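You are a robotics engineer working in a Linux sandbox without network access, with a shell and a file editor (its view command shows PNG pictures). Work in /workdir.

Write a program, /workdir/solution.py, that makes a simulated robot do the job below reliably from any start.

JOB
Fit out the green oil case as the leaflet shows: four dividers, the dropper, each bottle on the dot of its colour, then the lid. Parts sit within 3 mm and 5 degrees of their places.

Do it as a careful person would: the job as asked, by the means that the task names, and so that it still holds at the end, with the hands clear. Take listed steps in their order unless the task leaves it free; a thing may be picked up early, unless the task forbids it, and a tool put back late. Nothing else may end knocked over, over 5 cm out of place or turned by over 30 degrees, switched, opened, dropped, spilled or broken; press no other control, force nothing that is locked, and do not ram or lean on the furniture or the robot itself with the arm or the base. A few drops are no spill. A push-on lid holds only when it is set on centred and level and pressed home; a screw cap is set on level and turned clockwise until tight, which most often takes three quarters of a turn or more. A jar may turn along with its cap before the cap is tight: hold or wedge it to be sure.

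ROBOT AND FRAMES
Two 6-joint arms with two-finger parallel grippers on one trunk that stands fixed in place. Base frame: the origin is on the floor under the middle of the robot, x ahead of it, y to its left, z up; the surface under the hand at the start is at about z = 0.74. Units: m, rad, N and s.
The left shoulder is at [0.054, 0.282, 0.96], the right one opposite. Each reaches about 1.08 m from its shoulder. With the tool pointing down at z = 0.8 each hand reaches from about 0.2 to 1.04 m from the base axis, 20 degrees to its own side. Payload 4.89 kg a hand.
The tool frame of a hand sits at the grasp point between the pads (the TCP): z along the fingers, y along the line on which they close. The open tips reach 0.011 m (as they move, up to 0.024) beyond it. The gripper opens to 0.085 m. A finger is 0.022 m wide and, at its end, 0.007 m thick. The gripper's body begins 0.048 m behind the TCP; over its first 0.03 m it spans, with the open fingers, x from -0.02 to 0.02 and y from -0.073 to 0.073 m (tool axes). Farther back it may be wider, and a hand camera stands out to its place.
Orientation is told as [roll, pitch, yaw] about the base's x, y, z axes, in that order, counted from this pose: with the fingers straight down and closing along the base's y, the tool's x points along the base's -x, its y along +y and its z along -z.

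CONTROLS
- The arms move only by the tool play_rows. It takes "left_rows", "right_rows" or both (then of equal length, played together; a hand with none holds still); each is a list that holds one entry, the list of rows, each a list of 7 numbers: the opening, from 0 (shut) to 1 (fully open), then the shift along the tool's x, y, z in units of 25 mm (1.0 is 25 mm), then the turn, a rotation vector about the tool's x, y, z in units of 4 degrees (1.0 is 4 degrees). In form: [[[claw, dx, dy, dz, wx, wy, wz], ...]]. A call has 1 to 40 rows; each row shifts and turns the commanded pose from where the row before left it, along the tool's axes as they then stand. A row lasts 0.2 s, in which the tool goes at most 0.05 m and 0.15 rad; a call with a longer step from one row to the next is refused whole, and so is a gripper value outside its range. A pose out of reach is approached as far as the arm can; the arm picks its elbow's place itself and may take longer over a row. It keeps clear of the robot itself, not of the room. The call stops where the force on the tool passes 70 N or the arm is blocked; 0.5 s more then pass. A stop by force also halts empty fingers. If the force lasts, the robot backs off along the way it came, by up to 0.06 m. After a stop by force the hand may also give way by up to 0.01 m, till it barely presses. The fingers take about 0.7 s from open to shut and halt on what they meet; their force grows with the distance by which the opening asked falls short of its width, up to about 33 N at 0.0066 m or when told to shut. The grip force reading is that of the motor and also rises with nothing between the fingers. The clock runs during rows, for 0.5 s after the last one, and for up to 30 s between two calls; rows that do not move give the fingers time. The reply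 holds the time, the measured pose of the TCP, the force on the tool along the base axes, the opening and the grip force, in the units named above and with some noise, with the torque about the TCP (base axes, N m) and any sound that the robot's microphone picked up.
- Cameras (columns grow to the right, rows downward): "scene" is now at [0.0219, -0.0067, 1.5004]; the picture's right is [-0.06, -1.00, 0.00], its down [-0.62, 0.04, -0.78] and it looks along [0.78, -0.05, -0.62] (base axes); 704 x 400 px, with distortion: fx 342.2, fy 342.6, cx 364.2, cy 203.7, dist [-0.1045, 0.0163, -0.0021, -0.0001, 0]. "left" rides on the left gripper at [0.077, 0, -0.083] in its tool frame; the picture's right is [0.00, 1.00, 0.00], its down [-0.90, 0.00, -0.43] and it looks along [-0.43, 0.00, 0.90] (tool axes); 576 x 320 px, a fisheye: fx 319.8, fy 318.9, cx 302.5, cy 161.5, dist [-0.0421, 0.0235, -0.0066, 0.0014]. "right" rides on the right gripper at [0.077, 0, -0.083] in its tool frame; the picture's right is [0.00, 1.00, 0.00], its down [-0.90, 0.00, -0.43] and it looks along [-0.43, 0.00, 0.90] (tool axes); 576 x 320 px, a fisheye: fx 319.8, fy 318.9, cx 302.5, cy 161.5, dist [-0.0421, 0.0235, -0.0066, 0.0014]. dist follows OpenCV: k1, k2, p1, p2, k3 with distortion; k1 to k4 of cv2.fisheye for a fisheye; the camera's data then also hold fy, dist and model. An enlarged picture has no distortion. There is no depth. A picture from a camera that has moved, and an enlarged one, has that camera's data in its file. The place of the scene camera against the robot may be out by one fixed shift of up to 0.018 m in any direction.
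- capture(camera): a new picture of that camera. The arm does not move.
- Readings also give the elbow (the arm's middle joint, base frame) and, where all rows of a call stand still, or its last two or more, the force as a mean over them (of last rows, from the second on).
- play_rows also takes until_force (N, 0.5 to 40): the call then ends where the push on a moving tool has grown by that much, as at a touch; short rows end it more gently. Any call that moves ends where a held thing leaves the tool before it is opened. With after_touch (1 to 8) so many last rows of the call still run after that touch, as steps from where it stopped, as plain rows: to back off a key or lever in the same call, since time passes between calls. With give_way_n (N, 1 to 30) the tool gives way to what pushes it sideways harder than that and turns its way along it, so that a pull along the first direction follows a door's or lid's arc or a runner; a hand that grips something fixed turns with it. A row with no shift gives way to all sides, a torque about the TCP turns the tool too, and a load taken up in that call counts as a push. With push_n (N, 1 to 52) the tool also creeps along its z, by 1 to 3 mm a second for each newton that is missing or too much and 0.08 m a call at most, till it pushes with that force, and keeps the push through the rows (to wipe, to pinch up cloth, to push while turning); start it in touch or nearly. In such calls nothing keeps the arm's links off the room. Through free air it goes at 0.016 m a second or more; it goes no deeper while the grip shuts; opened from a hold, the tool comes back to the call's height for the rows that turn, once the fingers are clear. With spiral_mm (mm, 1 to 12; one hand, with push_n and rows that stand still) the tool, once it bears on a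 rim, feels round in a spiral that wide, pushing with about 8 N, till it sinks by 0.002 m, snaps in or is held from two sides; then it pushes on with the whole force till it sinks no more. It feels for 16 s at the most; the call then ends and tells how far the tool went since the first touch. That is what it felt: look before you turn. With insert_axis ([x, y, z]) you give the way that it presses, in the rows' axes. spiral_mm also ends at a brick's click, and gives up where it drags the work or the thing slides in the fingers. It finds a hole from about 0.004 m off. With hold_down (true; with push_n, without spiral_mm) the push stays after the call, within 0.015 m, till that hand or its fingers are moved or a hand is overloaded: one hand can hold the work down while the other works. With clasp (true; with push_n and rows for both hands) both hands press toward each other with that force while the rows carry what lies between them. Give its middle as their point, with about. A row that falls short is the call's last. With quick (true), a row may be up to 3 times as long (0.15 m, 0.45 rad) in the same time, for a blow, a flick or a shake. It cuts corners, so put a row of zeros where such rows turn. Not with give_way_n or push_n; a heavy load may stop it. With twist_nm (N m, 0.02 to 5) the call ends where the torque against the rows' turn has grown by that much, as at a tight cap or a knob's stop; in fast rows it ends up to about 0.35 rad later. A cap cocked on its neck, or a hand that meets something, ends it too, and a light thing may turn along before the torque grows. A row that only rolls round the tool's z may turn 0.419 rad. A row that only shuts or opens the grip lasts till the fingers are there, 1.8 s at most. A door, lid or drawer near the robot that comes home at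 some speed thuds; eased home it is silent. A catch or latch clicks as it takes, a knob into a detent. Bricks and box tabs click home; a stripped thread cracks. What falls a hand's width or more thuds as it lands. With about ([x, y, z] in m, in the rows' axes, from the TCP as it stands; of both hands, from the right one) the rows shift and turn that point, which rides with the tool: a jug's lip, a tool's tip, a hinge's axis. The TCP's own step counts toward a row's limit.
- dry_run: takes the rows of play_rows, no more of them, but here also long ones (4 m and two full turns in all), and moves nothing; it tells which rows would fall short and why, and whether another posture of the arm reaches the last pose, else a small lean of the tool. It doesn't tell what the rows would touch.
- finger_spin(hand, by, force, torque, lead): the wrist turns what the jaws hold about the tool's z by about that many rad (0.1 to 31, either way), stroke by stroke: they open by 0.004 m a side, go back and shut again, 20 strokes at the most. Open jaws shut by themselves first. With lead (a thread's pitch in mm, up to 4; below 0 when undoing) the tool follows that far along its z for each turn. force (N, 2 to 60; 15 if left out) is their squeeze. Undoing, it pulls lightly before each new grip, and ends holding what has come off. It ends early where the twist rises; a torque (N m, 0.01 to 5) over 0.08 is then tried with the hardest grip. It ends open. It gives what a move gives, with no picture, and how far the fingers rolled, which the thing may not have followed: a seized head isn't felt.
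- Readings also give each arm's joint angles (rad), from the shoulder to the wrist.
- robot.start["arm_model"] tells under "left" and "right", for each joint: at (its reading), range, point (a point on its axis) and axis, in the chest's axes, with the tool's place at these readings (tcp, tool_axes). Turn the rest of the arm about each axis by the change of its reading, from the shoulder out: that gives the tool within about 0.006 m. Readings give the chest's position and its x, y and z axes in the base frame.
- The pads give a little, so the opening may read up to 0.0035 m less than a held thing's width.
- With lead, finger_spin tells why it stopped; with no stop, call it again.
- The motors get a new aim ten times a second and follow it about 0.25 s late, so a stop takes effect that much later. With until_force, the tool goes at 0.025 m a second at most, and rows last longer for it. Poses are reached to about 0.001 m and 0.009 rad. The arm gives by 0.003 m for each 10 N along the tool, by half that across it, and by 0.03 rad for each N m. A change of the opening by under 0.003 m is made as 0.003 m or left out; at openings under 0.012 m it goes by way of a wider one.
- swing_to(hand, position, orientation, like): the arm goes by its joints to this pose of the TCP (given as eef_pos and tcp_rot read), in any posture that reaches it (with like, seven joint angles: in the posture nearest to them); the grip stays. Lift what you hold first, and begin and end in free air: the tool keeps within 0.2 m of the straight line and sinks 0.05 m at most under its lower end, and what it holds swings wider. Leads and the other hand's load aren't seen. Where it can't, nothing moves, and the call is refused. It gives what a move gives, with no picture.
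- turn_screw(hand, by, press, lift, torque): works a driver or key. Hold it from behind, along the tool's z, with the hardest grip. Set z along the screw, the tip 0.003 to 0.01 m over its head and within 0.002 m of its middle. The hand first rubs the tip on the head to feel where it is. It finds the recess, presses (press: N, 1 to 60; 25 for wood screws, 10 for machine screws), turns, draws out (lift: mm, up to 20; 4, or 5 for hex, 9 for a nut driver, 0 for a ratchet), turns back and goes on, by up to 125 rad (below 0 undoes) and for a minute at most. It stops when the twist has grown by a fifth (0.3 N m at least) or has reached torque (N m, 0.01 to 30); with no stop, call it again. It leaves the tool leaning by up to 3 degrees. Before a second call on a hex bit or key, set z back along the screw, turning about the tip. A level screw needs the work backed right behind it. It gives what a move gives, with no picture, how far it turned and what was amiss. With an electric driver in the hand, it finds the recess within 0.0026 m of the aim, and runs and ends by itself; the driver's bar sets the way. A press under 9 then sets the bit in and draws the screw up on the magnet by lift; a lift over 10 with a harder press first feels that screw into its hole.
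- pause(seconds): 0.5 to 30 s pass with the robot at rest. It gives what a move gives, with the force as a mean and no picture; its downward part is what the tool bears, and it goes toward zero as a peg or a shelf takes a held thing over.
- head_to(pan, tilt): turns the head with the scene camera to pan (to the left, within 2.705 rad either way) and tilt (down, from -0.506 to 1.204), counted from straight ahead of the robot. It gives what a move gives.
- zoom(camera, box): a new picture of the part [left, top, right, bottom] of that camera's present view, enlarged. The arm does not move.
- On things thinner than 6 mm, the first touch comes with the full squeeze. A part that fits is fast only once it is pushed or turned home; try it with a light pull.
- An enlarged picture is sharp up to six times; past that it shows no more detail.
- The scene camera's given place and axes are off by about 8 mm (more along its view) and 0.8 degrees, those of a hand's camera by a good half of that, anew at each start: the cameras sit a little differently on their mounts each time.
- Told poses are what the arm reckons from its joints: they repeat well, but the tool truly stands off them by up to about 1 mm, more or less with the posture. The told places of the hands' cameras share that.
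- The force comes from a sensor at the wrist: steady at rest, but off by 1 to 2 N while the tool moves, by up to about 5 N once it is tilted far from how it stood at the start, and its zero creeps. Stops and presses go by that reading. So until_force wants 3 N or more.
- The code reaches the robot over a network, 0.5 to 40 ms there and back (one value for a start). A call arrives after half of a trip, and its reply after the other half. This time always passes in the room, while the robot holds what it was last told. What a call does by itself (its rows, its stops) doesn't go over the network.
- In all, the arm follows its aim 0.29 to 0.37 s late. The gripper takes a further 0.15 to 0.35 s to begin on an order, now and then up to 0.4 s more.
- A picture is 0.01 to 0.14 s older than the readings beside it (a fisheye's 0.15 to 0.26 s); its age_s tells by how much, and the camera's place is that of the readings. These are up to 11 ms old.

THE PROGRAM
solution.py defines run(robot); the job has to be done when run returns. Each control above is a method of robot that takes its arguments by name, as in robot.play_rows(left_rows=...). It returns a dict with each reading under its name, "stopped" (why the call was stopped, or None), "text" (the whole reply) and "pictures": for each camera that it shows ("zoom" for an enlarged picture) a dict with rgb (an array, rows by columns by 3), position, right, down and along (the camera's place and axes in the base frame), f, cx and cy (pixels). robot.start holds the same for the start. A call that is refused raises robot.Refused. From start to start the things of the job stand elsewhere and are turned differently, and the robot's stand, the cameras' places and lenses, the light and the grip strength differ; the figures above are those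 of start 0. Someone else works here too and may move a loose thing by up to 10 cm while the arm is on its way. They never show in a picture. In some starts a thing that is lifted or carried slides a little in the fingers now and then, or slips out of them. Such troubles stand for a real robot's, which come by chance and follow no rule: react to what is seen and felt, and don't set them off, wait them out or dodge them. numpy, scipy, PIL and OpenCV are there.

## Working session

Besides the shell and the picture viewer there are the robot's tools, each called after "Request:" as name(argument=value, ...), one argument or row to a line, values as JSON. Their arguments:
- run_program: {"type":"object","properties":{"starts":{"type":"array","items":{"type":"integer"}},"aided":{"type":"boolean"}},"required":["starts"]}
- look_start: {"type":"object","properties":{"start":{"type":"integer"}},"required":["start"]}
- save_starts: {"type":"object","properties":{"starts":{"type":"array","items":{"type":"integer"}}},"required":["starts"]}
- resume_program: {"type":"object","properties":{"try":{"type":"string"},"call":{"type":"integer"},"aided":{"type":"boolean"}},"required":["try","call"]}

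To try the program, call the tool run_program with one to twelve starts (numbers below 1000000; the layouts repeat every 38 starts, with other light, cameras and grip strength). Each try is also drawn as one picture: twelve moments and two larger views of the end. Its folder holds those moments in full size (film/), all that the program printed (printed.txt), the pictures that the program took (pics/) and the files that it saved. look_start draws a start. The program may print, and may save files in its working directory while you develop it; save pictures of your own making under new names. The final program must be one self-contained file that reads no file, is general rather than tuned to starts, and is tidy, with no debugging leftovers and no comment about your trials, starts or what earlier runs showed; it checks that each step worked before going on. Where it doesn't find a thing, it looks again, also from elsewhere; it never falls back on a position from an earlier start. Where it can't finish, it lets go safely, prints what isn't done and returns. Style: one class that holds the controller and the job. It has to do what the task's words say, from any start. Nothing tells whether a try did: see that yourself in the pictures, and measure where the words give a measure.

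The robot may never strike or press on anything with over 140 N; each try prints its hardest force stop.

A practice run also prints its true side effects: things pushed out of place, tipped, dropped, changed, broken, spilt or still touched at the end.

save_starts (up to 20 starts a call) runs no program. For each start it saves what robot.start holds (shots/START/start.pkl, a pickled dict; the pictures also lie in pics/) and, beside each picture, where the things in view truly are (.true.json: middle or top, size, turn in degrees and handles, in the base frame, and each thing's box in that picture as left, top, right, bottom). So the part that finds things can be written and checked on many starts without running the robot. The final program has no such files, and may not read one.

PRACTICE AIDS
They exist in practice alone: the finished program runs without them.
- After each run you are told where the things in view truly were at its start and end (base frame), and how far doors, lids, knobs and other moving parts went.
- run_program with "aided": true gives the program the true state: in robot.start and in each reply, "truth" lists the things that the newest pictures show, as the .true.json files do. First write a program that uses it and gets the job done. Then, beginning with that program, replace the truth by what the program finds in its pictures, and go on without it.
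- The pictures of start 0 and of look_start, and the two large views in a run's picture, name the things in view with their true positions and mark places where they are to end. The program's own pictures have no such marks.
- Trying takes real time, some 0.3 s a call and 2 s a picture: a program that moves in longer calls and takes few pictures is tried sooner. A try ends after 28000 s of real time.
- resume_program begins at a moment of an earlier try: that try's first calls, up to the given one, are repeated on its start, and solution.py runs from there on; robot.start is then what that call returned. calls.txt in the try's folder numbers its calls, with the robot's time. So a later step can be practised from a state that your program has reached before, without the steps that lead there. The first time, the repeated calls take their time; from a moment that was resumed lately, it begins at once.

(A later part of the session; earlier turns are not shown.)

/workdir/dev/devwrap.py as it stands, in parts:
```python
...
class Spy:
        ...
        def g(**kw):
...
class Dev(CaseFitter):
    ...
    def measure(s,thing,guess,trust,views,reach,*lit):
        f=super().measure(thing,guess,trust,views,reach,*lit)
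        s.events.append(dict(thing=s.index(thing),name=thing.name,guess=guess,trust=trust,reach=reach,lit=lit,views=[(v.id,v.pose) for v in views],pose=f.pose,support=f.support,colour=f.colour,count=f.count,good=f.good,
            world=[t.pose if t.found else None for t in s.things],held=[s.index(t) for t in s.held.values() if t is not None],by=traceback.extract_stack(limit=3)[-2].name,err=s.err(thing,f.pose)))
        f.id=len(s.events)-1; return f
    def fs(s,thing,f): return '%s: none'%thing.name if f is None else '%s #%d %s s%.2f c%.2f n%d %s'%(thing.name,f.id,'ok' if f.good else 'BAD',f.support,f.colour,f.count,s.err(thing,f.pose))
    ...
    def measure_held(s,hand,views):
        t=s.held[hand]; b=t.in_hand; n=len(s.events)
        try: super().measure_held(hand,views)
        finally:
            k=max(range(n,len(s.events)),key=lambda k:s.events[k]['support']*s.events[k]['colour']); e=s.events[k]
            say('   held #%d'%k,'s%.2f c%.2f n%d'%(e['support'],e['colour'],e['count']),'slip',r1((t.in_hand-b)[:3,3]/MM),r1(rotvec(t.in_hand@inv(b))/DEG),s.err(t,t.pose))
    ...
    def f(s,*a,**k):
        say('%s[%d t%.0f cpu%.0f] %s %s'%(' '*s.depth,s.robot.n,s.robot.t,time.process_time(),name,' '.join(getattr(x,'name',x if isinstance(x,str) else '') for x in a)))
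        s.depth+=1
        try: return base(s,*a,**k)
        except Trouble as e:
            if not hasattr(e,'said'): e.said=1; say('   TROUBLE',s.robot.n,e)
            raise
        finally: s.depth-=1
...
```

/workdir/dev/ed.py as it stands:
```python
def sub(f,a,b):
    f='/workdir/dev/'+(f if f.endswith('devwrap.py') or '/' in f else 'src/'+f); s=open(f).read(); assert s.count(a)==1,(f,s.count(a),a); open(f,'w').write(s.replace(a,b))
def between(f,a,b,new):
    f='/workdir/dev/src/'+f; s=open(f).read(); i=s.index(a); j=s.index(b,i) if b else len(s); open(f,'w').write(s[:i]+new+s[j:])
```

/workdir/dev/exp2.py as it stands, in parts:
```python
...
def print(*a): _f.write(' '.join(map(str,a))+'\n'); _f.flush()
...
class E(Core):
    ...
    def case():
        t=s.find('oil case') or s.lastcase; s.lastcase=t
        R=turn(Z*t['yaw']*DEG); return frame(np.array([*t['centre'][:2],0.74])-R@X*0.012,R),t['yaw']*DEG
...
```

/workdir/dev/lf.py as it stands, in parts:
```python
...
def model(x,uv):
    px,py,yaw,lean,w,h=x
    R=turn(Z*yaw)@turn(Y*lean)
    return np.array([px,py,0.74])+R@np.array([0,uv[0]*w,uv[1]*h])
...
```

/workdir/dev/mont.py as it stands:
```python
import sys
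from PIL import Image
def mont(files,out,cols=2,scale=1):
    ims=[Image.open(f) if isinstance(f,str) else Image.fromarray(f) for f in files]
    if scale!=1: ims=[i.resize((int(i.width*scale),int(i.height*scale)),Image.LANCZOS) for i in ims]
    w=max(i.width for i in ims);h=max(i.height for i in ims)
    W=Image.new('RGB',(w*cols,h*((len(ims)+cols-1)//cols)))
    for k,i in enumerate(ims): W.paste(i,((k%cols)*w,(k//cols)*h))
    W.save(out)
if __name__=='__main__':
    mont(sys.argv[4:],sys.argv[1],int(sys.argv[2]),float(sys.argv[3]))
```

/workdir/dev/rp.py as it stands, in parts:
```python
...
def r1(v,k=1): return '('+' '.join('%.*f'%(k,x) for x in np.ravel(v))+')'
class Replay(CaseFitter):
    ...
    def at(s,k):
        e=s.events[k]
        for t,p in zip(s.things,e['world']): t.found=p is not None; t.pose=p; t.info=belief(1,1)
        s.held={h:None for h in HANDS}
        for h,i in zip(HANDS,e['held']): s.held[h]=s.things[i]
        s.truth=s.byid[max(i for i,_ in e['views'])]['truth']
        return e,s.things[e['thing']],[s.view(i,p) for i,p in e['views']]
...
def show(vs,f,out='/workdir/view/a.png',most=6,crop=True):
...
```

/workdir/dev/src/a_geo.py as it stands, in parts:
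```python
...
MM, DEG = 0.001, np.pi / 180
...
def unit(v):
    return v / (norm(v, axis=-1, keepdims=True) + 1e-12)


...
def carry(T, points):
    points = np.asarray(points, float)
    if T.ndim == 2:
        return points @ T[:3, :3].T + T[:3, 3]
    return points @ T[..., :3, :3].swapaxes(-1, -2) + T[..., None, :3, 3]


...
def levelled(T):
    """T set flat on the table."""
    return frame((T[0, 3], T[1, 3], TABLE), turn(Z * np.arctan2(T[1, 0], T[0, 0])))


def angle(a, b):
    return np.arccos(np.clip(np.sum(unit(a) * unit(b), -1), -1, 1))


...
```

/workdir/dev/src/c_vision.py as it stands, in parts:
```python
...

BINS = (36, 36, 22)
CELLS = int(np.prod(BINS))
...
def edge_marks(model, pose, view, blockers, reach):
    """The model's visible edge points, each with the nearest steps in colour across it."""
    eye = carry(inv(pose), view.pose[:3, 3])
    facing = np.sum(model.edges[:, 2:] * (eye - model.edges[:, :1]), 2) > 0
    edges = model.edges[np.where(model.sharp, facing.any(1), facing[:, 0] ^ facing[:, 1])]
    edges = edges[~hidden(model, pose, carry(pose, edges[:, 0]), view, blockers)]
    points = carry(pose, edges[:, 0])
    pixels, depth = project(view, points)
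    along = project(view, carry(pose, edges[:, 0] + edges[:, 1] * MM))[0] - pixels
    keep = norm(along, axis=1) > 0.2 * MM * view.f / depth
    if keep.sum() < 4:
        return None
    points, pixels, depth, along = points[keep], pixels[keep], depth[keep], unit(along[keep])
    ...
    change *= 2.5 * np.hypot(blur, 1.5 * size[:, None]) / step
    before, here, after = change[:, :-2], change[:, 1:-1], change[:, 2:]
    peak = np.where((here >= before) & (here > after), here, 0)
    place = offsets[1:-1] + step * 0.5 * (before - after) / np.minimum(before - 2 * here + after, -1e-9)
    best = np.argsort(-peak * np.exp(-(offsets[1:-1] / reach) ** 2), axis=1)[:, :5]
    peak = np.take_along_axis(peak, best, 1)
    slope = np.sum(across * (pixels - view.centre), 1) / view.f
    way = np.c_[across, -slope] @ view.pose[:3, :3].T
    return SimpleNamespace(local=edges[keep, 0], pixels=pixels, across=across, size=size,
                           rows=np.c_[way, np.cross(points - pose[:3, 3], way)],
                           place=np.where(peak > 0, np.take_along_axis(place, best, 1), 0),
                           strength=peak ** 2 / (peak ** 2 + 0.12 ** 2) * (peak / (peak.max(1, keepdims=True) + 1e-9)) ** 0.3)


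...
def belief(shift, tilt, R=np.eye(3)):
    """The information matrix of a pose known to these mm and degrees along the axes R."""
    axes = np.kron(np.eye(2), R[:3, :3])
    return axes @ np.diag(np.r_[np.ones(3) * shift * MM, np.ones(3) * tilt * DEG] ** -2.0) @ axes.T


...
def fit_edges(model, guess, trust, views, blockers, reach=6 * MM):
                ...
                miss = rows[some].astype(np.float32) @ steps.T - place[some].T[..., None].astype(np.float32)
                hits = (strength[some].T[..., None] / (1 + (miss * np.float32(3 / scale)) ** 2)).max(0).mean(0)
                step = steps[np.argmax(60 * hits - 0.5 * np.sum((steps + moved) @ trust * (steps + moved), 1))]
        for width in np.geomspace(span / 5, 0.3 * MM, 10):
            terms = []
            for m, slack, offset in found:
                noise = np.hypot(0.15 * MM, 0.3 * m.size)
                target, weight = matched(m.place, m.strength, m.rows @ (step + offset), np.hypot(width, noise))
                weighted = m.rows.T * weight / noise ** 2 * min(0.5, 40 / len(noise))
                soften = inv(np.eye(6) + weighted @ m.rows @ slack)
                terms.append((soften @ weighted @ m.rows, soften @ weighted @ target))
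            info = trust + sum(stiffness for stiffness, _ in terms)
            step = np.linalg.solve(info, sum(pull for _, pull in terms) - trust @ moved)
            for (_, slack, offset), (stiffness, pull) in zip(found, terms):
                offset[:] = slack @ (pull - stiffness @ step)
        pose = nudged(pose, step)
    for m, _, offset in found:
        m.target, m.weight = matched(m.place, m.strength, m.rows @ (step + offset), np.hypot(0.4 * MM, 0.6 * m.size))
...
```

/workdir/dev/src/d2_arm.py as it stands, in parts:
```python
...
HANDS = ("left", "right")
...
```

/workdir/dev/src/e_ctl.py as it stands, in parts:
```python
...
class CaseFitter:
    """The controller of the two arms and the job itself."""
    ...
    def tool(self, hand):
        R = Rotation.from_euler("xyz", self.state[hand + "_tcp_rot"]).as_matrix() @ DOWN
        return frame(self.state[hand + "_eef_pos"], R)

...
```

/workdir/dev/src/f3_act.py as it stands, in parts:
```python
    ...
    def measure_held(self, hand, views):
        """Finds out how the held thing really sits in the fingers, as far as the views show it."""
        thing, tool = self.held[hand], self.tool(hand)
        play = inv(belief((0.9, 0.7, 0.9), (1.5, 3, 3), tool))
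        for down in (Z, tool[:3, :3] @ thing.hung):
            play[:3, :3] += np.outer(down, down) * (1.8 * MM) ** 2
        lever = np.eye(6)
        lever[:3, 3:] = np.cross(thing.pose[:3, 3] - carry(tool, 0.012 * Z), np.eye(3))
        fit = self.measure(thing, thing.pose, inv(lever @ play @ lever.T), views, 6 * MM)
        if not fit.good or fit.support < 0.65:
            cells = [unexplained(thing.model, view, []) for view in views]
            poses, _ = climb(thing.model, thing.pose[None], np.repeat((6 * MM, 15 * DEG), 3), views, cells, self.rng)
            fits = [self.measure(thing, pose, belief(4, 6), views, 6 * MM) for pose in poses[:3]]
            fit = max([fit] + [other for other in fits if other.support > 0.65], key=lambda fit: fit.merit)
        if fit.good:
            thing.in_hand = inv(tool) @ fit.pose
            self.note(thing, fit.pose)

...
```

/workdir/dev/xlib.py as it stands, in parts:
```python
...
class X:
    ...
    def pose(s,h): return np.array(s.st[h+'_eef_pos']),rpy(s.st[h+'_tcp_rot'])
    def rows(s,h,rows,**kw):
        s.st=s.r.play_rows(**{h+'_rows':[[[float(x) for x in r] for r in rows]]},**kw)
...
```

```bash
cd /workdir/dev; cat > held.py <<'E'
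"""held.py build | eval [kind]: re-runs measure_held on logged views"""
from rp import *
from multiprocessing import Pool
RUNS=[os.path.basename(d) for d in sorted(glob.glob('/workdir/runs/0*_start*')) if os.path.exists(d+'/log.pkl') and int(os.path.basename(d)[:3])>=15]
def build(run):
    out='/workdir/dev/held/%s.pkl'%run
    if os.path.exists(out): return
    saved,events,corr=pickle.load(open('/workdir/runs/%s/log.pkl'%run,'rb')); byid={v['id']:v for v in saved}
    keep=[]; ids=set(); last=None
    for k,e in enumerate(events):
        vid=tuple(i for i,_ in e['views'])
        if e['by']=='measure_held' and vid!=last and e['thing']>3:
            last=vid; v=byid[vid[0]]; hand=v['camera']
            if hand=='scene' or not v['truth']: continue
            pre=[w for w in saved if w['id']<v['id'] and w['camera']==hand and w['held'][hand] is None]
            if not pre: continue
            prev=[x for x in keep if x['thing']==e['thing'] and x['pre']==pre[-1]['id']]
            keep.append(dict(e,k=k,hand=hand,hung=pre[-1]['tools'][hand][2,:3],pre=pre[-1]['id'],first=not prev)); ids|=set(vid)
    pickle.dump(([byid[i] for i in sorted(ids)],keep,corr),open(out,'wb'))
def rel(s,t,pose):
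    c=carry(pose,{'lid':(0,0,0.0325)}.get(t.name,(0,0,0)))
    tr=min([x for x in s.truth if x['name']==t.name],key=lambda x:norm(c-x['centre'])); tc=[x for x in s.truth if x['name']=='case'][0]
    e=(c-tr['centre'])-(carry(s.case.pose,(0.012,0,0.024))-tc['centre'])*(1,1,0)
    R=levelled(pose)[:3,:3] if t.kind=='divider' else s.tool(s.hand)[:3,:3]@np.eye(3) if False else levelled(s.case.pose)[:3,:3]
    if t.kind=='divider': R=levelled(pose)[:3,:3]
    yaw=0 if t.model.round else (np.arctan2(pose[1,0],pose[0,0])-np.arctan2(s.case.pose[1,0],s.case.pose[0,0]))/DEG-tr['yaw']+tc['yaw']
    tilt=angle(pose[:3,2],Z)/DEG
    return np.r_[e@R/MM,(yaw+45)%90-45,0 if t.name=='dropper' else tilt-tr['tilt']]
def load(s,run):
    s.saved,s.events,s.correction=pickle.load(open('/workdir/dev/held/%s.pkl'%run,'rb')); s.byid={v['id']:v for v in s.saved}; s.cache={}
def setup(s,j):
    e,t,vs=s.at(j); v=s.byid[e['views'][0][0]]; s.hand=hand=e['hand']
    s.held={h:None for h in HANDS}; s.held[hand]=t; s.tool=lambda h:v['tools'][h]; s.width=lambda h:v['widths'][h]
    t.pose=e['guess']; t.in_hand=inv(s.tool(hand))@t.pose; t.hung=e['hung']; t.gripped=v['widths'][hand]
    for p in s.parts: p.in_case=None
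    return e,t,vs
def ev(run):
    s=Replay(); load(s,run); out=[]
    for j,e in enumerate(s.events):
        if KIND not in e['name'] or not e['first']: continue
        e,t,vs=setup(s,j)
        try:
            a=rel(s,t,t.pose); s.measure_held(s.hand,vs); b=rel(s,t,t.pose)
        except (ValueError,IndexError): continue
        out.append((run,j,t.name,a,b,(t.in_hand[1,3])/MM)); s.cache.clear()
    return out
if __name__=='__main__':
    os.makedirs('/workdir/dev/held',exist_ok=True)
    for r in RUNS: build(r)
    KIND=sys.argv[1]
    with Pool(2) as p: R=sum(p.map(ev,RUNS,1),[])
    for r in R:
        if len(sys.argv)>2 or abs(r[4][:2]).max()>1.1 or abs(r[4][3])>1.2: print(r[0],r[1],r[2],'prior',r1(r[3]),'fit',r1(r[4]),'y %.1f'%r[5])
    A,B=np.array([r[3] for r in R]),np.array([r[4] for r in R])
    print(len(R),'prior rms',r1(np.sqrt((A**2).mean(0)),2),'fit rms',r1(np.sqrt((B**2).mean(0)),2),'mean',r1(B.mean(0),2))
E
time ./py held.py divider all
```

```text
015_start0 0 pale divider prior (0.5 -1.2 -2.2 0.3 -0.7) fit (0.3 0.1 -1.9 0.4 -0.3) y 0.7
015_start4 0 pale divider prior (-0.7 -0.5 -3.0 0.9 -0.8) fit (-0.2 0.1 -0.5 0.6 -0.6) y -0.4
016_start0 0 pale divider prior (0.1 1.6 -1.7 0.9 0.2) fit (0.4 0.8 -1.5 0.8 0.4) y 0.5
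016_start0 1 pale divider prior (-0.9 0.8 -1.0 0.1 -0.7) fit (-0.2 0.0 -1.9 0.3 0.3) y 0.8
016_start0 2 dark divider prior (-2.1 -0.2 -0.3 -0.8 0.3) fit (-0.5 -0.3 -1.3 -0.6 0.2) y 0.3
016_start0 3 dark divider prior (2.4 0.9 -2.1 -1.0 0.3) fit (0.5 0.6 -1.7 -0.7 0.5) y 0.2
016_start3 0 pale divider prior (0.5 0.2 -0.4 -0.2 0.4) fit (-0.0 0.6 -0.9 -0.1 0.7) y -0.2
016_start3 1 pale divider prior (-0.4 0.5 -1.2 0.1 -0.9) fit (-0.1 0.1 -0.9 -0.2 0.0) y -0.6
016_start3 2 dark divider prior (-0.6 -1.4 -0.8 -0.3 0.3) fit (1.2 -1.1 -1.7 -0.1 1.9) y -0.3
016_start3 3 dark divider prior (-1.3 -1.3 -1.1 -0.1 0.4) fit (-0.8 -0.7 -0.7 -0.3 0.8) y -0.8
016_start4 0 pale divider prior (0.7 -0.0 -2.1 0.9 0.3) fit (0.2 0.0 -1.3 0.6 0.6) y -0.3
016_start4 1 pale divider prior (0.9 -1.1 -0.4 -0.1 0.3) fit (0.5 -0.0 -0.7 -0.2 0.3) y -0.3
016_start4 2 dark divider prior (0.2 -0.1 -2.2 0.3 0.3) fit (0.3 0.7 -1.4 0.3 0.7) y 0.4
016_start4 3 dark divider prior (-0.6 0.9 -2.3 -0.1 0.2) fit (-0.6 0.5 -0.3 -0.1 0.6) y 0.4
017_start38 0 pale divider prior (0.2 0.7 -0.6 0.2 -0.6) fit (-0.1 0.5 -0.5 -0.0 -0.2) y 0.3
017_start38 1 pale divider prior (-0.3 0.0 2.6 -0.7 0.3) fit (-0.1 0.8 -0.4 -0.6 0.5) y -0.1
017_start38 2 dark divider prior (1.8 -0.6 -0.8 0.1 -0.8) fit (0.6 -0.9 -0.2 0.1 -0.8) y -0.2
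017_start38 3 dark divider prior (0.5 0.5 -0.3 -0.1 0.1) fit (-0.6 0.1 0.3 -0.2 0.3) y -0.3
017_start40 0 pale divider prior (-0.8 0.1 -0.7 -0.4 0.5) fit (0.2 0.1 0.4 -0.5 0.2) y -0.4
017_start40 1 pale divider prior (0.3 -0.2 -0.8 -0.1 0.1) fit (-0.5 -0.4 -0.2 -0.0 0.2) y -0.0
017_start40 2 dark divider prior (-1.1 -1.0 0.2 -0.0 0.2) fit (-0.1 0.1 0.1 -0.1 0.6) y 1.0
017_start40 3 dark divider prior (-0.7 -0.6 -1.0 0.3 0.4) fit (0.2 0.9 -0.6 -0.1 0.6) y 1.3
017_start42 0 pale divider prior (-0.2 -0.5 -0.0 -0.8 0.4) fit (1.9 -0.1 1.4 -0.8 2.2) y 0.1
017_start42 5 pale divider prior (0.8 0.5 -0.4 0.0 0.1) fit (0.5 0.6 -0.7 0.1 0.7) y -0.1
017_start42 6 pale divider prior (-0.6 -0.7 -0.8 -0.1 0.1) fit (-0.4 -0.6 -0.7 -0.3 0.5) y 0.1
017_start42 7 pale divider prior (-0.7 -0.6 -1.6 0.1 -0.8) fit (-0.3 -0.1 -0.3 0.2 -0.2) y -0.2
017_start42 8 dark divider prior (0.0 -1.7 -0.7 0.1 0.3) fit (-0.3 -0.2 -0.9 0.4 1.6) y -1.3
017_start42 9 dark divider prior (-0.6 1.2 -0.7 0.1 0.2) fit (-0.4 0.3 -0.8 0.0 0.5) y -0.5
017_start45 0 pale divider prior (1.8 0.1 1.7 -0.2 -0.7) fit (1.2 0.1 0.1 -0.2 -0.6) y -0.0
017_start45 1 pale divider prior (1.8 -0.8 -0.1 -1.0 -0.7) fit (1.3 -0.9 0.3 -0.7 -0.7) y 0.0
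017_start45 2 dark divider prior (0.7 -0.9 -0.7 0.2 0.2) fit (-0.1 -2.1 1.4 0.4 0.5) y -1.4
017_start45 5 dark divider prior (1.0 -1.5 0.4 -0.7 0.2) fit (0.4 0.1 -1.1 -0.7 0.3) y 1.4
017_start45 6 dark divider prior (-1.7 2.1 -0.9 -0.6 -0.4) fit (-0.8 0.5 -1.0 -0.5 0.3) y 1.4
017_start48 0 pale divider prior (1.2 0.6 -0.7 0.1 0.3) fit (0.6 -0.6 -0.6 0.1 0.6) y -0.6
017_start48 1 pale divider prior (1.6 -0.0 -1.0 0.7 0.1) fit (1.1 -0.6 -1.4 0.7 0.8) y -0.4
017_start48 2 dark divider prior (0.1 -0.1 0.1 0.2 0.5) fit (-0.3 0.3 -0.0 0.3 1.7) y -0.4
017_start48 3 dark divider prior (0.2 -1.4 -1.2 -0.3 -0.8) fit (0.1 -0.6 -1.0 -0.2 0.4) y 0.0
017_start49 0 pale divider prior (-0.1 0.0 -0.2 0.0 -0.5) fit (-0.2 -0.2 -0.3 -0.1 0.2) y 0.4
017_start49 1 pale divider prior (-1.5 1.6 -0.8 0.2 0.1) fit (-0.7 1.0 -0.1 0.0 0.2) y 0.6
017_start49 2 dark divider prior (0.3 -0.0 -1.9 0.4 0.1) fit (0.0 -0.3 -0.8 0.4 0.6) y -0.1
017_start49 3 dark divider prior (0.6 -0.5 -1.1 0.4 0.3) fit (-0.8 -0.1 -0.1 0.8 0.9) y -0.2
019_start49 0 dark divider prior (3.2 0.0 -2.3 0.1 -0.7) fit (3.4 0.2 0.2 0.1 0.3) y 0.1
42 prior rms (1.11 0.88 1.32 0.46 0.47) fit rms (0.80 0.60 0.95 0.42 0.76) mean (0.17 -0.02 -0.58 -0.01 0.44)
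real	0m12.915s
user	0m20.210s
sys	0m2.161s
```

```bash
cd /workdir/dev; cp -r src /tmp/src_a; for k in bottle dropper lid; do ./py held.py $k | tail -8; done; cat > /tmp/e.py <<'E'
from ed import *
sub('c_vision.py','''    return SimpleNamespace(local=edges[keep, 0], pixels=pixels, across=across, size=size,
''','''    outward = np.sign(np.sum(edges[keep, 2:].sum(1) @ pose[:3, :3].T * way, 1))
    return SimpleNamespace(local=edges[keep, 0], pixels=pixels, across=across, size=size, outward=outward,
''')
sub('c_vision.py','''                weighted = m.rows.T * weight / noise ** 2 * min(0.5, 40 / len(noise))
''','''                weight = weight / noise ** 2 * min(0.5, 40 / len(noise))
                # Blur lets a thing look a little fatter or thinner all round, which says nothing of its place.
                swell = weight * m.outward
                weighted = m.rows.T * weight - np.outer(swell @ m.rows, swell) / (weight.sum() + (SW * MM) ** -2)
''')
sub('c_vision.py','BINS = (36','import os; SW=float(os.environ.get("SW",0.15))\nBINS = (36')
E
./py /tmp/e.py; for sw in 0.15 0.3; do echo SW $sw; for k in divider bottle dropper lid; do SW=$sw ./py held.py $k | tail -6; done; done
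```

```text
016_start3 7 purple bottle prior (-1.0 2.8 -0.4 0.0 -1.7) fit (0.2 1.2 -0.8 0.0 -0.6) y -0.6
016_start3 8 orange bottle prior (0.0 1.2 -0.2 0.0 0.4) fit (0.0 1.2 0.2 0.0 0.5) y -0.4
016_start3 15 white bottle prior (1.0 1.0 0.9 0.0 -0.6) fit (0.6 1.3 0.2 0.0 -0.3) y -0.3
017_start38 5 teal bottle prior (1.1 -0.6 0.6 0.0 0.1) fit (0.9 -1.2 1.2 0.0 0.1) y 0.5
017_start38 9 yellow bottle prior (-0.4 -1.0 -0.4 0.0 0.1) fit (-0.1 -1.4 0.3 0.0 0.5) y 0.3
017_start45 15 pink bottle prior (1.3 -0.9 0.7 0.0 -0.9) fit (1.2 -0.9 0.7 0.0 -0.4) y -0.0
017_start48 14 red bottle prior (1.5 1.2 0.2 0.0 -0.9) fit (1.3 1.1 0.1 0.0 -0.6) y 0.1
90 prior rms (0.83 1.00 1.04 0.00 2.13) fit rms (0.47 0.61 0.73 0.00 0.42) mean (0.08 0.07 -0.40 0.00 -0.01)
016_start3 4 dropper prior (0.3 1.2 0.2 0.0 0.0) fit (-0.1 1.5 0.2 0.0 0.0) y -0.5
017_start45 7 dropper prior (-0.2 0.9 -2.0 0.0 0.0) fit (-0.4 1.1 -0.9 0.0 0.0) y -0.2
017_start48 4 dropper prior (-0.7 1.4 1.1 0.0 0.0) fit (-0.5 1.3 0.4 0.0 0.0) y 0.4
15 prior rms (0.63 1.04 0.65 0.00 0.00) fit rms (0.38 0.82 0.66 0.00 0.00) mean (-0.02 0.28 -0.19 0.00 0.00)
017_start45 17 lid prior (-0.4 8.7 0.4 -0.3 -20.7) fit (-0.4 8.7 0.4 -0.3 -20.7) y -0.4
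6 prior rms (0.65 3.60 0.91 0.49 8.46) fit rms (0.52 3.55 0.80 0.50 8.45) mean (-0.36 1.68 -0.46 -0.13 -3.46)
SW 0.15
016_start3 3 dark divider prior (-1.3 -1.3 -1.1 -0.1 0.4) fit (-0.7 -1.4 -1.0 -0.1 1.8) y -0.2
017_start45 0 pale divider prior (1.8 0.1 1.7 -0.2 -0.7) fit (1.1 0.1 0.1 -0.2 -0.6) y 0.0
017_start45 1 pale divider prior (1.8 -0.8 -0.1 -1.0 -0.7) fit (1.3 -0.9 0.3 -0.7 -0.7) y 0.0
017_start45 2 dark divider prior (0.7 -0.9 -0.7 0.2 0.2) fit (-0.5 -2.1 1.3 0.4 0.5) y -1.4
42 prior rms (1.11 0.88 1.32 0.46 0.47) fit rms (0.53 0.62 0.96 0.40 0.62) mean (-0.04 -0.03 -0.68 0.01 0.35)
016_start3 8 orange bottle prior (0.0 1.2 -0.2 0.0 0.4) fit (-0.0 1.1 0.1 0.0 0.5) y -0.4
016_start3 15 white bottle prior (1.0 1.0 0.9 0.0 -0.6) fit (0.6 1.3 0.2 0.0 -0.3) y -0.3
017_start38 5 teal bottle prior (1.1 -0.6 0.6 0.0 0.1) fit (0.9 -1.2 1.1 0.0 0.1) y 0.5
017_start38 9 yellow bottle prior (-0.4 -1.0 -0.4 0.0 0.1) fit (-0.3 -1.2 -0.1 0.0 0.6) y 0.4
017_start48 14 red bottle prior (1.5 1.2 0.2 0.0 -0.9) fit (1.3 1.0 0.0 0.0 -0.6) y 0.1
90 prior rms (0.83 1.00 1.04 0.00 2.13) fit rms (0.46 0.57 0.85 0.00 0.40) mean (0.03 0.05 -0.56 0.00 0.02)
016_start3 4 dropper prior (0.3 1.2 0.2 0.0 0.0) fit (-0.1 1.7 0.5 0.0 0.0) y -0.5
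016_start4 16 dropper prior (0.2 -0.1 0.4 0.0 0.0) fit (-0.1 1.3 -1.0 0.0 0.0) y -0.2
017_start38 4 dropper prior (0.2 1.6 0.1 0.0 0.0) fit (-0.1 2.6 1.8 0.0 0.0) y -0.0
017_start45 7 dropper prior (-0.2 0.9 -2.0 0.0 0.0) fit (-0.4 1.5 -1.6 0.0 0.0) y -0.1
017_start48 4 dropper prior (-0.7 1.4 1.1 0.0 0.0) fit (-0.5 1.5 0.5 0.0 0.0) y 0.4
15 prior rms (0.63 1.04 0.65 0.00 0.00) fit rms (0.41 1.14 1.14 0.00 0.00) mean (-0.06 0.82 -0.67 0.00 0.00)
017_start45 17 lid prior (-0.4 8.7 0.4 -0.3 -20.7) fit (-0.4 8.7 0.4 -0.3 -20.7) y -0.4
6 prior rms (0.65 3.60 0.91 0.49 8.46) fit rms (0.49 3.55 0.83 0.49 8.45) mean (-0.41 1.68 -0.48 -0.13 -3.45)
SW 0.3
016_start3 3 dark divider prior (-1.3 -1.3 -1.1 -0.1 0.4) fit (-0.7 -1.4 -0.9 -0.1 1.7) y -0.2
017_start45 0 pale divider prior (1.8 0.1 1.7 -0.2 -0.7) fit (1.2 0.1 0.1 -0.2 -0.6) y 0.0
017_start45 1 pale divider prior (1.8 -0.8 -0.1 -1.0 -0.7) fit (1.3 -0.9 0.4 -0.7 -0.7) y 0.0
017_start45 2 dark divider prior (0.7 -0.9 -0.7 0.2 0.2) fit (-0.4 -2.1 1.3 0.4 0.5) y -1.4
019_start49 0 dark divider prior (3.2 0.0 -2.3 0.1 -0.7) fit (2.0 0.1 0.8 -0.0 0.3) y 0.2
42 prior rms (1.11 0.88 1.32 0.46 0.47) fit rms (0.60 0.61 0.99 0.41 0.66) mean (0.03 -0.03 -0.66 0.02 0.38)
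016_start3 8 orange bottle prior (0.0 1.2 -0.2 0.0 0.4) fit (-0.1 1.1 -0.0 0.0 0.5) y -0.4
016_start3 15 white bottle prior (1.0 1.0 0.9 0.0 -0.6) fit (0.6 1.3 0.2 0.0 -0.3) y -0.3
017_start38 5 teal bottle prior (1.1 -0.6 0.6 0.0 0.1) fit (0.8 -1.2 1.1 0.0 0.1) y 0.5
017_start38 9 yellow bottle prior (-0.4 -1.0 -0.4 0.0 0.1) fit (-0.3 -1.1 -0.3 0.0 0.6) y 0.4
017_start48 14 red bottle prior (1.5 1.2 0.2 0.0 -0.9) fit (1.3 1.0 -0.0 0.0 -0.6) y 0.1
90 prior rms (0.83 1.00 1.04 0.00 2.13) fit rms (0.46 0.57 0.87 0.00 0.41) mean (0.01 0.05 -0.61 0.00 0.03)
016_start3 4 dropper prior (0.3 1.2 0.2 0.0 0.0) fit (-0.1 1.8 0.5 0.0 0.0) y -0.5
016_start4 16 dropper prior (0.2 -0.1 0.4 0.0 0.0) fit (-0.1 1.3 -1.1 0.0 0.0) y -0.1
017_start38 4 dropper prior (0.2 1.6 0.1 0.0 0.0) fit (-0.1 2.6 1.8 0.0 0.0) y -0.0
017_start45 7 dropper prior (-0.2 0.9 -2.0 0.0 0.0) fit (-0.5 1.5 -1.6 0.0 0.0) y -0.1
017_start48 4 dropper prior (-0.7 1.4 1.1 0.0 0.0) fit (-0.5 1.5 0.5 0.0 0.0) y 0.4
15 prior rms (0.63 1.04 0.65 0.00 0.00) fit rms (0.41 1.13 1.16 0.00 0.00) mean (-0.06 0.83 -0.70 0.00 0.00)
017_start45 17 lid prior (-0.4 8.7 0.4 -0.3 -20.7) fit (-0.4 8.7 0.4 -0.3 -20.7) y -0.4
6 prior rms (0.65 3.60 0.91 0.49 8.46) fit rms (0.46 3.56 0.84 0.48 8.45) mean (-0.39 1.64 -0.45 -0.14 -3.45)
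```

```bash
cd /workdir/dev; cat > hs.py <<'E'
"""hs.py RUN j [RUN j ...]: shows in-hand fits"""
from held import *
s=Replay(); ims=[]
for run,j in zip(sys.argv[1::2],sys.argv[2::2]):
    load(s,run); e,t,vs=setup(s,int(j)); fits=[]; m=CaseFitter.measure
    s.measure=lambda *a:(fits.append(m(s,*a)),fits[-1])[1]
    s.measure_held(s.hand,vs); f=[f for f in fits if f.pose is t.pose] or fits; print(run,j,s.fs(t,f[0]),r1(rel(s,t,t.pose)))
    for v in vs: g=m(s,t,e['guess'],e['trust'],[v],e['reach']); print('   ',v.camera,s.fs(t,g),r1(rel(s,t,g.pose)))
    for v,mk in zip(vs,f[0].marks):
        ims+=[cv2.resize(i,(500,500)) for i in show([v],SimpleNamespace(marks=[mk]),None)]
mont(ims,'/workdir/view/a.png',min(len(ims),2 if len(ims)<5 else 4))
E
./py hs.py 017_start38 4 017_start45 2
```

```text
017_start38 4 dropper ok s0.76 c0.94 n232 err(1.2 -1.7 1.8) tilt 3.4/72 (-0.1 2.6 1.8 0.0 0.0)
    right dropper ok s0.86 c0.91 n136 err(0.1 -0.2 0.5) tilt 3.4/72 (-0.2 0.8 0.5 0.0 0.0)
    scene dropper ok s0.55 c1.00 n100 err(0.4 -1.0 1.2) tilt 2.2/72 (0.1 1.5 1.2 0.0 0.0)
017_start45 2 dark divider ok s0.71 c0.99 n555 err(-0.2 -0.1 1.3) tilt 0.5/0 (-0.5 -2.1 1.3 0.4 0.5)
    left dark divider ok s0.77 c1.00 n128 err(2.5 0.1 -0.5) tilt 1.5/0 (0.3 0.5 -0.5 0.4 1.5)
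    scene dark divider ok s0.72 c1.00 n299 err(1.5 -0.2 -0.2) tilt 0.8/0 (0.3 -0.6 -0.2 0.5 0.8)
```

View /workdir/view/a.png

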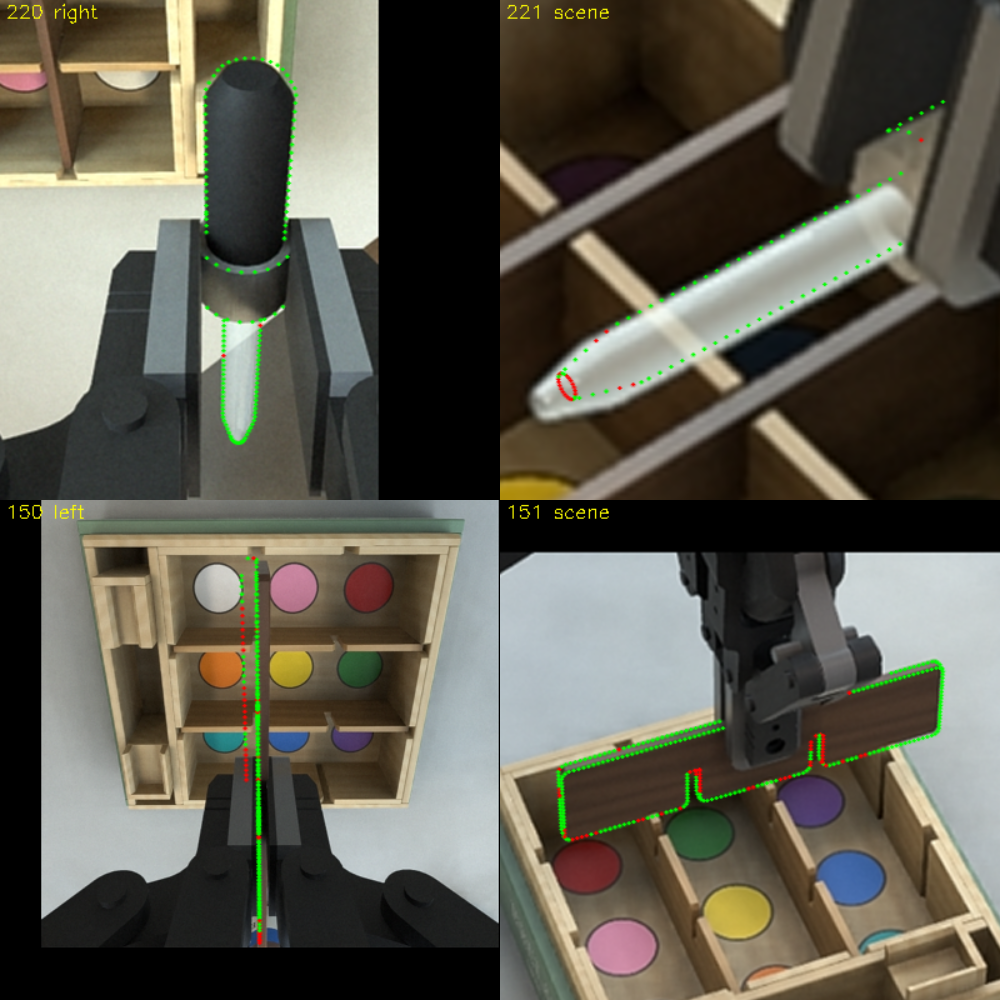

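```bash
cd /workdir/dev; cat > /tmp/e.py <<'E'
from ed import *
sub('c_vision.py','''    facing = np.sum(model.edges[:, 2:] * (eye - model.edges[:, :1]), 2) > 0
''','''    facing = np.sum(model.edges[:, 2:] * unit(eye - model.edges[:, :1]), 2) > 0.06 * model.sharp[:, None]
''')
E
./py /tmp/e.py; for k in divider bottle dropper lid; do ./py held.py $k | tail -6; done
cat > /tmp/e.py <<'E'
from ed import *
between('f3_act.py','        play = inv(belief((0.9','        if not fit.good or fit.support < 0.65','''        lever = np.eye(6)
        lever[:3, 3:] = np.cross(thing.pose[:3, 3] - carry(tool, 0.012 * Z), np.eye(3))
        firm, slack = inv(belief((0.9, 0.5, 0.9), (0.7, 1, 1), tool)), inv(belief((0.9, 0.7, 0.9), (1.5, 3, 3), tool))
        for down in (Z, tool[:3, :3] @ thing.hung):
            slack[:3, :3] += np.outer(down, down) * (1.8 * MM) ** 2
        fit, slid = (self.measure(thing, thing.pose, inv(lever @ play @ lever.T), views, reach)
                     for play, reach in ((firm, 3 * MM), (slack, 6 * MM)))
        if slid.support > fit.support + MG:
            fit = slid
''')
sub('c_vision.py','import os; ','import os; MG=float(os.environ.get("MG",0.02)); ')
sub('src/../held.py','''    t.pose=e['guess']; t.in_hand=inv(s.tool(hand))@t.pose;''','''    t.pose=e['guess']; t.in_hand=inv(s.tool(hand))@t.pose
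    if os.environ.get('CY'): t.in_hand[1,3]=0; t.pose=s.tool(hand)@t.in_hand
    pass;''')
E
./py /tmp/e.py; for cy in '' 1; do echo CY $cy; for k in divider bottle dropper; do CY=$cy ./py held.py $k | tail -5; done; done
```

```text
017_start45 0 pale divider prior (1.8 0.1 1.7 -0.2 -0.7) fit (1.1 0.1 0.1 -0.2 -0.6) y 0.0
017_start45 1 pale divider prior (1.8 -0.8 -0.1 -1.0 -0.7) fit (1.3 -0.9 0.3 -0.7 -0.7) y 0.0
017_start45 2 dark divider prior (0.7 -0.9 -0.7 0.2 0.2) fit (0.2 -2.0 1.3 0.4 0.6) y -1.4
42 prior rms (1.11 0.88 1.32 0.46 0.47) fit rms (0.51 0.59 1.03 0.41 0.62) mean (-0.01 -0.02 -0.69 0.02 0.34)
016_start3 15 white bottle prior (1.0 1.0 0.9 0.0 -0.6) fit (0.6 1.3 0.2 0.0 -0.3) y -0.3
017_start38 5 teal bottle prior (1.1 -0.6 0.6 0.0 0.1) fit (0.9 -1.2 1.2 0.0 0.1) y 0.5
017_start38 7 purple bottle prior (-0.3 0.8 2.4 0.0 -1.9) fit (-1.5 1.1 -0.4 0.0 -0.3) y 0.2
017_start38 9 yellow bottle prior (-0.4 -1.0 -0.4 0.0 0.1) fit (-0.3 -1.2 -0.1 0.0 0.6) y 0.4
017_start48 14 red bottle prior (1.5 1.2 0.2 0.0 -0.9) fit (1.3 1.0 -0.0 0.0 -0.6) y 0.1
90 prior rms (0.83 1.00 1.04 0.00 2.13) fit rms (0.48 0.59 0.82 0.00 0.40) mean (0.02 0.06 -0.56 0.00 0.01)
016_start3 4 dropper prior (0.3 1.2 0.2 0.0 0.0) fit (-0.1 1.7 0.5 0.0 0.0) y -0.5
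016_start4 16 dropper prior (0.2 -0.1 0.4 0.0 0.0) fit (-0.1 1.3 -1.0 0.0 0.0) y -0.2
017_start38 4 dropper prior (0.2 1.6 0.1 0.0 0.0) fit (-0.1 2.7 1.9 0.0 0.0) y -0.0
017_start45 7 dropper prior (-0.2 0.9 -2.0 0.0 0.0) fit (-0.4 1.5 -1.6 0.0 0.0) y -0.1
017_start48 4 dropper prior (-0.7 1.4 1.1 0.0 0.0) fit (-0.5 1.5 0.5 0.0 0.0) y 0.4
15 prior rms (0.63 1.04 0.65 0.00 0.00) fit rms (0.41 1.14 1.15 0.00 0.00) mean (-0.06 0.82 -0.67 0.00 0.00)
017_start45 17 lid prior (-0.4 8.7 0.4 -0.3 -20.7) fit (-0.4 8.7 0.4 -0.3 -20.7) y -0.4
6 prior rms (0.65 3.60 0.91 0.49 8.46) fit rms (0.49 3.55 0.83 0.49 8.45) mean (-0.41 1.68 -0.48 -0.13 -3.45)
CY
017_start45 0 pale divider prior (1.8 0.1 1.7 -0.2 -0.7) fit (1.5 0.1 0.7 -0.2 -0.6) y 0.0
017_start45 1 pale divider prior (1.8 -0.8 -0.1 -1.0 -0.7) fit (1.2 -0.9 0.1 -0.7 -0.7) y 0.0
017_start45 2 dark divider prior (0.7 -0.9 -0.7 0.2 0.2) fit (0.2 -2.0 1.3 0.4 0.6) y -1.4
019_start49 0 dark divider prior (3.2 0.0 -2.3 0.1 -0.7) fit (2.0 0.4 -2.2 -0.1 0.1) y -0.1
42 prior rms (1.11 0.88 1.32 0.46 0.47) fit rms (0.62 0.63 1.12 0.41 0.53) mean (0.14 -0.05 -0.79 0.01 0.25)
016_start3 15 white bottle prior (1.0 1.0 0.9 0.0 -0.6) fit (0.7 1.4 0.4 0.0 -0.3) y -0.2
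017_start38 5 teal bottle prior (1.1 -0.6 0.6 0.0 0.1) fit (0.7 -1.1 0.9 0.0 0.2) y 0.4
017_start38 9 yellow bottle prior (-0.4 -1.0 -0.4 0.0 0.1) fit (-0.3 -1.2 -0.2 0.0 0.5) y 0.4
017_start48 14 red bottle prior (1.5 1.2 0.2 0.0 -0.9) fit (1.3 1.1 0.1 0.0 -0.6) y 0.2
90 prior rms (0.83 1.00 1.04 0.00 2.13) fit rms (0.51 0.62 0.72 0.00 0.41) mean (0.06 0.05 -0.34 0.00 -0.08)
016_start4 16 dropper prior (0.2 -0.1 0.4 0.0 0.0) fit (-0.0 1.1 -0.6 0.0 0.0) y -0.2
017_start38 4 dropper prior (0.2 1.6 0.1 0.0 0.0) fit (-0.1 2.4 1.6 0.0 0.0) y 0.0
017_start45 7 dropper prior (-0.2 0.9 -2.0 0.0 0.0) fit (-0.4 1.5 -1.6 0.0 0.0) y -0.1
017_start48 4 dropper prior (-0.7 1.4 1.1 0.0 0.0) fit (-0.5 1.6 0.6 0.0 0.0) y 0.4
15 prior rms (0.63 1.04 0.65 0.00 0.00) fit rms (0.40 1.07 0.88 0.00 0.00) mean (-0.03 0.72 -0.45 0.00 0.00)
CY 1
017_start45 0 pale divider prior (1.8 0.1 1.7 -0.2 -0.7) fit (1.5 0.1 0.7 -0.2 -0.6) y 0.0
017_start45 1 pale divider prior (1.8 -0.9 -0.1 -1.0 -0.7) fit (1.2 -0.9 0.1 -0.7 -0.7) y 0.0
017_start48 1 pale divider prior (1.6 -0.3 -0.9 0.7 0.1) fit (1.0 -0.1 -1.5 1.3 1.2) y 0.2
019_start49 0 dark divider prior (3.2 0.3 -2.3 0.1 -0.7) fit (2.0 0.4 -2.3 -0.1 0.1) y -0.1
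42 prior rms (1.11 0.79 1.32 0.46 0.47) fit rms (0.65 0.55 1.14 0.43 0.54) mean (0.13 0.03 -0.90 0.02 0.25)
016_start3 15 white bottle prior (0.8 1.1 0.9 0.0 -0.6) fit (0.7 1.4 0.4 0.0 -0.3) y -0.3
017_start38 5 teal bottle prior (1.0 -0.8 0.6 0.0 0.1) fit (0.7 -1.2 0.9 0.0 0.1) y 0.5
017_start38 9 yellow bottle prior (-0.2 -0.8 -0.4 0.0 0.1) fit (-0.3 -1.1 -0.2 0.0 0.5) y 0.3
017_start48 14 red bottle prior (1.4 1.3 0.2 0.0 -0.9) fit (1.3 1.1 0.1 0.0 -0.6) y 0.1
90 prior rms (0.86 0.99 1.04 0.00 2.13) fit rms (0.51 0.61 0.72 0.00 0.41) mean (0.05 0.07 -0.34 0.00 -0.06)
016_start4 16 dropper prior (-0.3 -0.1 0.4 0.0 0.0) fit (-0.2 1.1 -0.6 0.0 0.0) y -0.1
017_start38 4 dropper prior (-0.1 1.6 0.1 0.0 0.0) fit (-0.1 2.4 1.6 0.0 0.0) y -0.0
017_start45 7 dropper prior (-0.5 0.9 -2.0 0.0 0.0) fit (-0.5 1.5 -1.7 0.0 0.0) y -0.0
017_start48 4 dropper prior (-0.9 1.4 1.1 0.0 0.0) fit (-0.5 1.6 0.6 0.0 0.0) y 0.3
15 prior rms (0.56 1.04 0.65 0.00 0.00) fit rms (0.42 1.08 0.89 0.00 0.00) mean (-0.06 0.71 -0.47 0.00 0.00)
```

```bash
cd /workdir/dev; cat > /tmp/t.py <<'E'
from held import *
s=Replay()
for run,j in (('017_start45',2),('017_start38',4),('016_start3',4)):
    load(s,run); e,t,vs=setup(s,j); print(run,j,'in_hand',r1(t.in_hand[:3,3]/MM),'cam',r1((inv(s.tool(s.hand))@vs[0].pose)[:3,3]/MM))
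    g=s.measure(t,e['guess'],e['trust'],vs[:1],e['reach'])
    for guess,trust,reach in ((e['guess'],e['trust'],6*MM),(g.pose,belief(0.3,0.3),2*MM),(g.pose,belief(1,1),2*MM),(g.pose,belief(1,1),4*MM)):
        f=s.measure(t,guess,trust,vs,reach); print(s.fs(t,f),r1(rel(s,t,f.pose)),[(len(m.weight),round(m.weight.mean(),2)) for m in f.marks],r1((inv(s.tool(s.hand))@f.pose)[:3,3]/MM))
E
./py /tmp/t.py
```

```text
017_start45 2 in_hand (0.1 -0.2 26.7) cam (73.9 -0.0 -75.3)
dark divider ok s0.70 c0.99 n437 err(0.1 -0.7 1.3) tilt 0.6/0 (0.2 -2.0 1.3 0.4 0.6) [(135, np.float64(0.64)), (302, np.float64(0.72))] (0.6 -1.4 24.7)
dark divider ok s0.73 c0.98 n417 err(2.6 0.1 -0.5) tilt 1.1/0 (0.3 0.6 -0.5 0.5 1.1) [(122, np.float64(0.78)), (295, np.float64(0.71))] (0.5 1.2 26.5)
dark divider ok s0.74 c0.99 n421 err(2.7 0.2 -0.9) tilt 0.7/0 (0.3 0.7 -0.9 0.4 0.7) [(126, np.float64(0.78)), (295, np.float64(0.72))] (0.5 1.4 26.9)
dark divider ok s0.74 c0.99 n421 err(2.7 0.2 -0.9) tilt 0.7/0 (0.3 0.7 -0.9 0.4 0.7) [(126, np.float64(0.78)), (295, np.float64(0.72))] (0.5 1.4 26.9)
017_start38 4 in_hand (-5.2 0.3 23.8) cam (76.2 -5.5 -79.6)
dropper ok s0.75 c0.93 n233 err(1.2 -1.6 1.8) tilt 3.4/72 (-0.1 2.5 1.8 0.0 0.0) [(135, np.float64(0.89)), (98, np.float64(0.56))] (-4.8 -0.0 22.0)
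dropper ok s0.78 c0.94 n236 err(0.1 -0.1 0.4) tilt 3.5/72 (-0.2 0.7 0.4 0.0 0.0) [(135, np.float64(0.86)), (101, np.float64(0.67))] (-6.2 -0.1 23.8)
dropper ok s0.78 c0.94 n236 err(-0.0 0.1 0.2) tilt 3.6/72 (-0.2 0.4 0.2 0.0 0.0) [(135, np.float64(0.85)), (101, np.float64(0.68))] (-6.5 -0.1 24.0)
dropper ok s0.78 c0.94 n236 err(-0.0 0.1 0.2) tilt 3.6/72 (-0.2 0.4 0.2 0.0 0.0) [(135, np.float64(0.86)), (101, np.float64(0.68))] (-6.5 -0.1 24.0)
016_start3 4 in_hand (-4.7 -0.0 23.4) cam (75.3 -5.4 -87.6)
dropper ok s0.77 c0.97 n200 err(-0.6 -0.7 0.5) tilt 0.1/9 (-0.1 1.7 0.5 0.0 0.0) [(138, np.float64(0.75)), (62, np.float64(0.82))] (-4.3 -0.5 23.0)
dropper ok s0.78 c0.97 n197 err(-0.7 -0.7 0.6) tilt 0.0/9 (-0.2 1.8 0.6 0.0 0.0) [(137, np.float64(0.75)), (60, np.float64(0.82))] (-4.2 -0.5 22.8)
dropper ok s0.77 c0.97 n195 err(-0.9 -0.8 0.7) tilt 0.0/9 (-0.2 2.1 0.7 0.0 0.0) [(137, np.float64(0.75)), (58, np.float64(0.82))] (-4.0 -0.5 22.6)
dropper ok s0.77 c0.97 n195 err(-0.9 -0.8 0.7) tilt 0.0/9 (-0.2 2.1 0.7 0.0 0.0) [(137, np.float64(0.75)), (58, np.float64(0.82))] (-4.0 -0.5 22.6)
```

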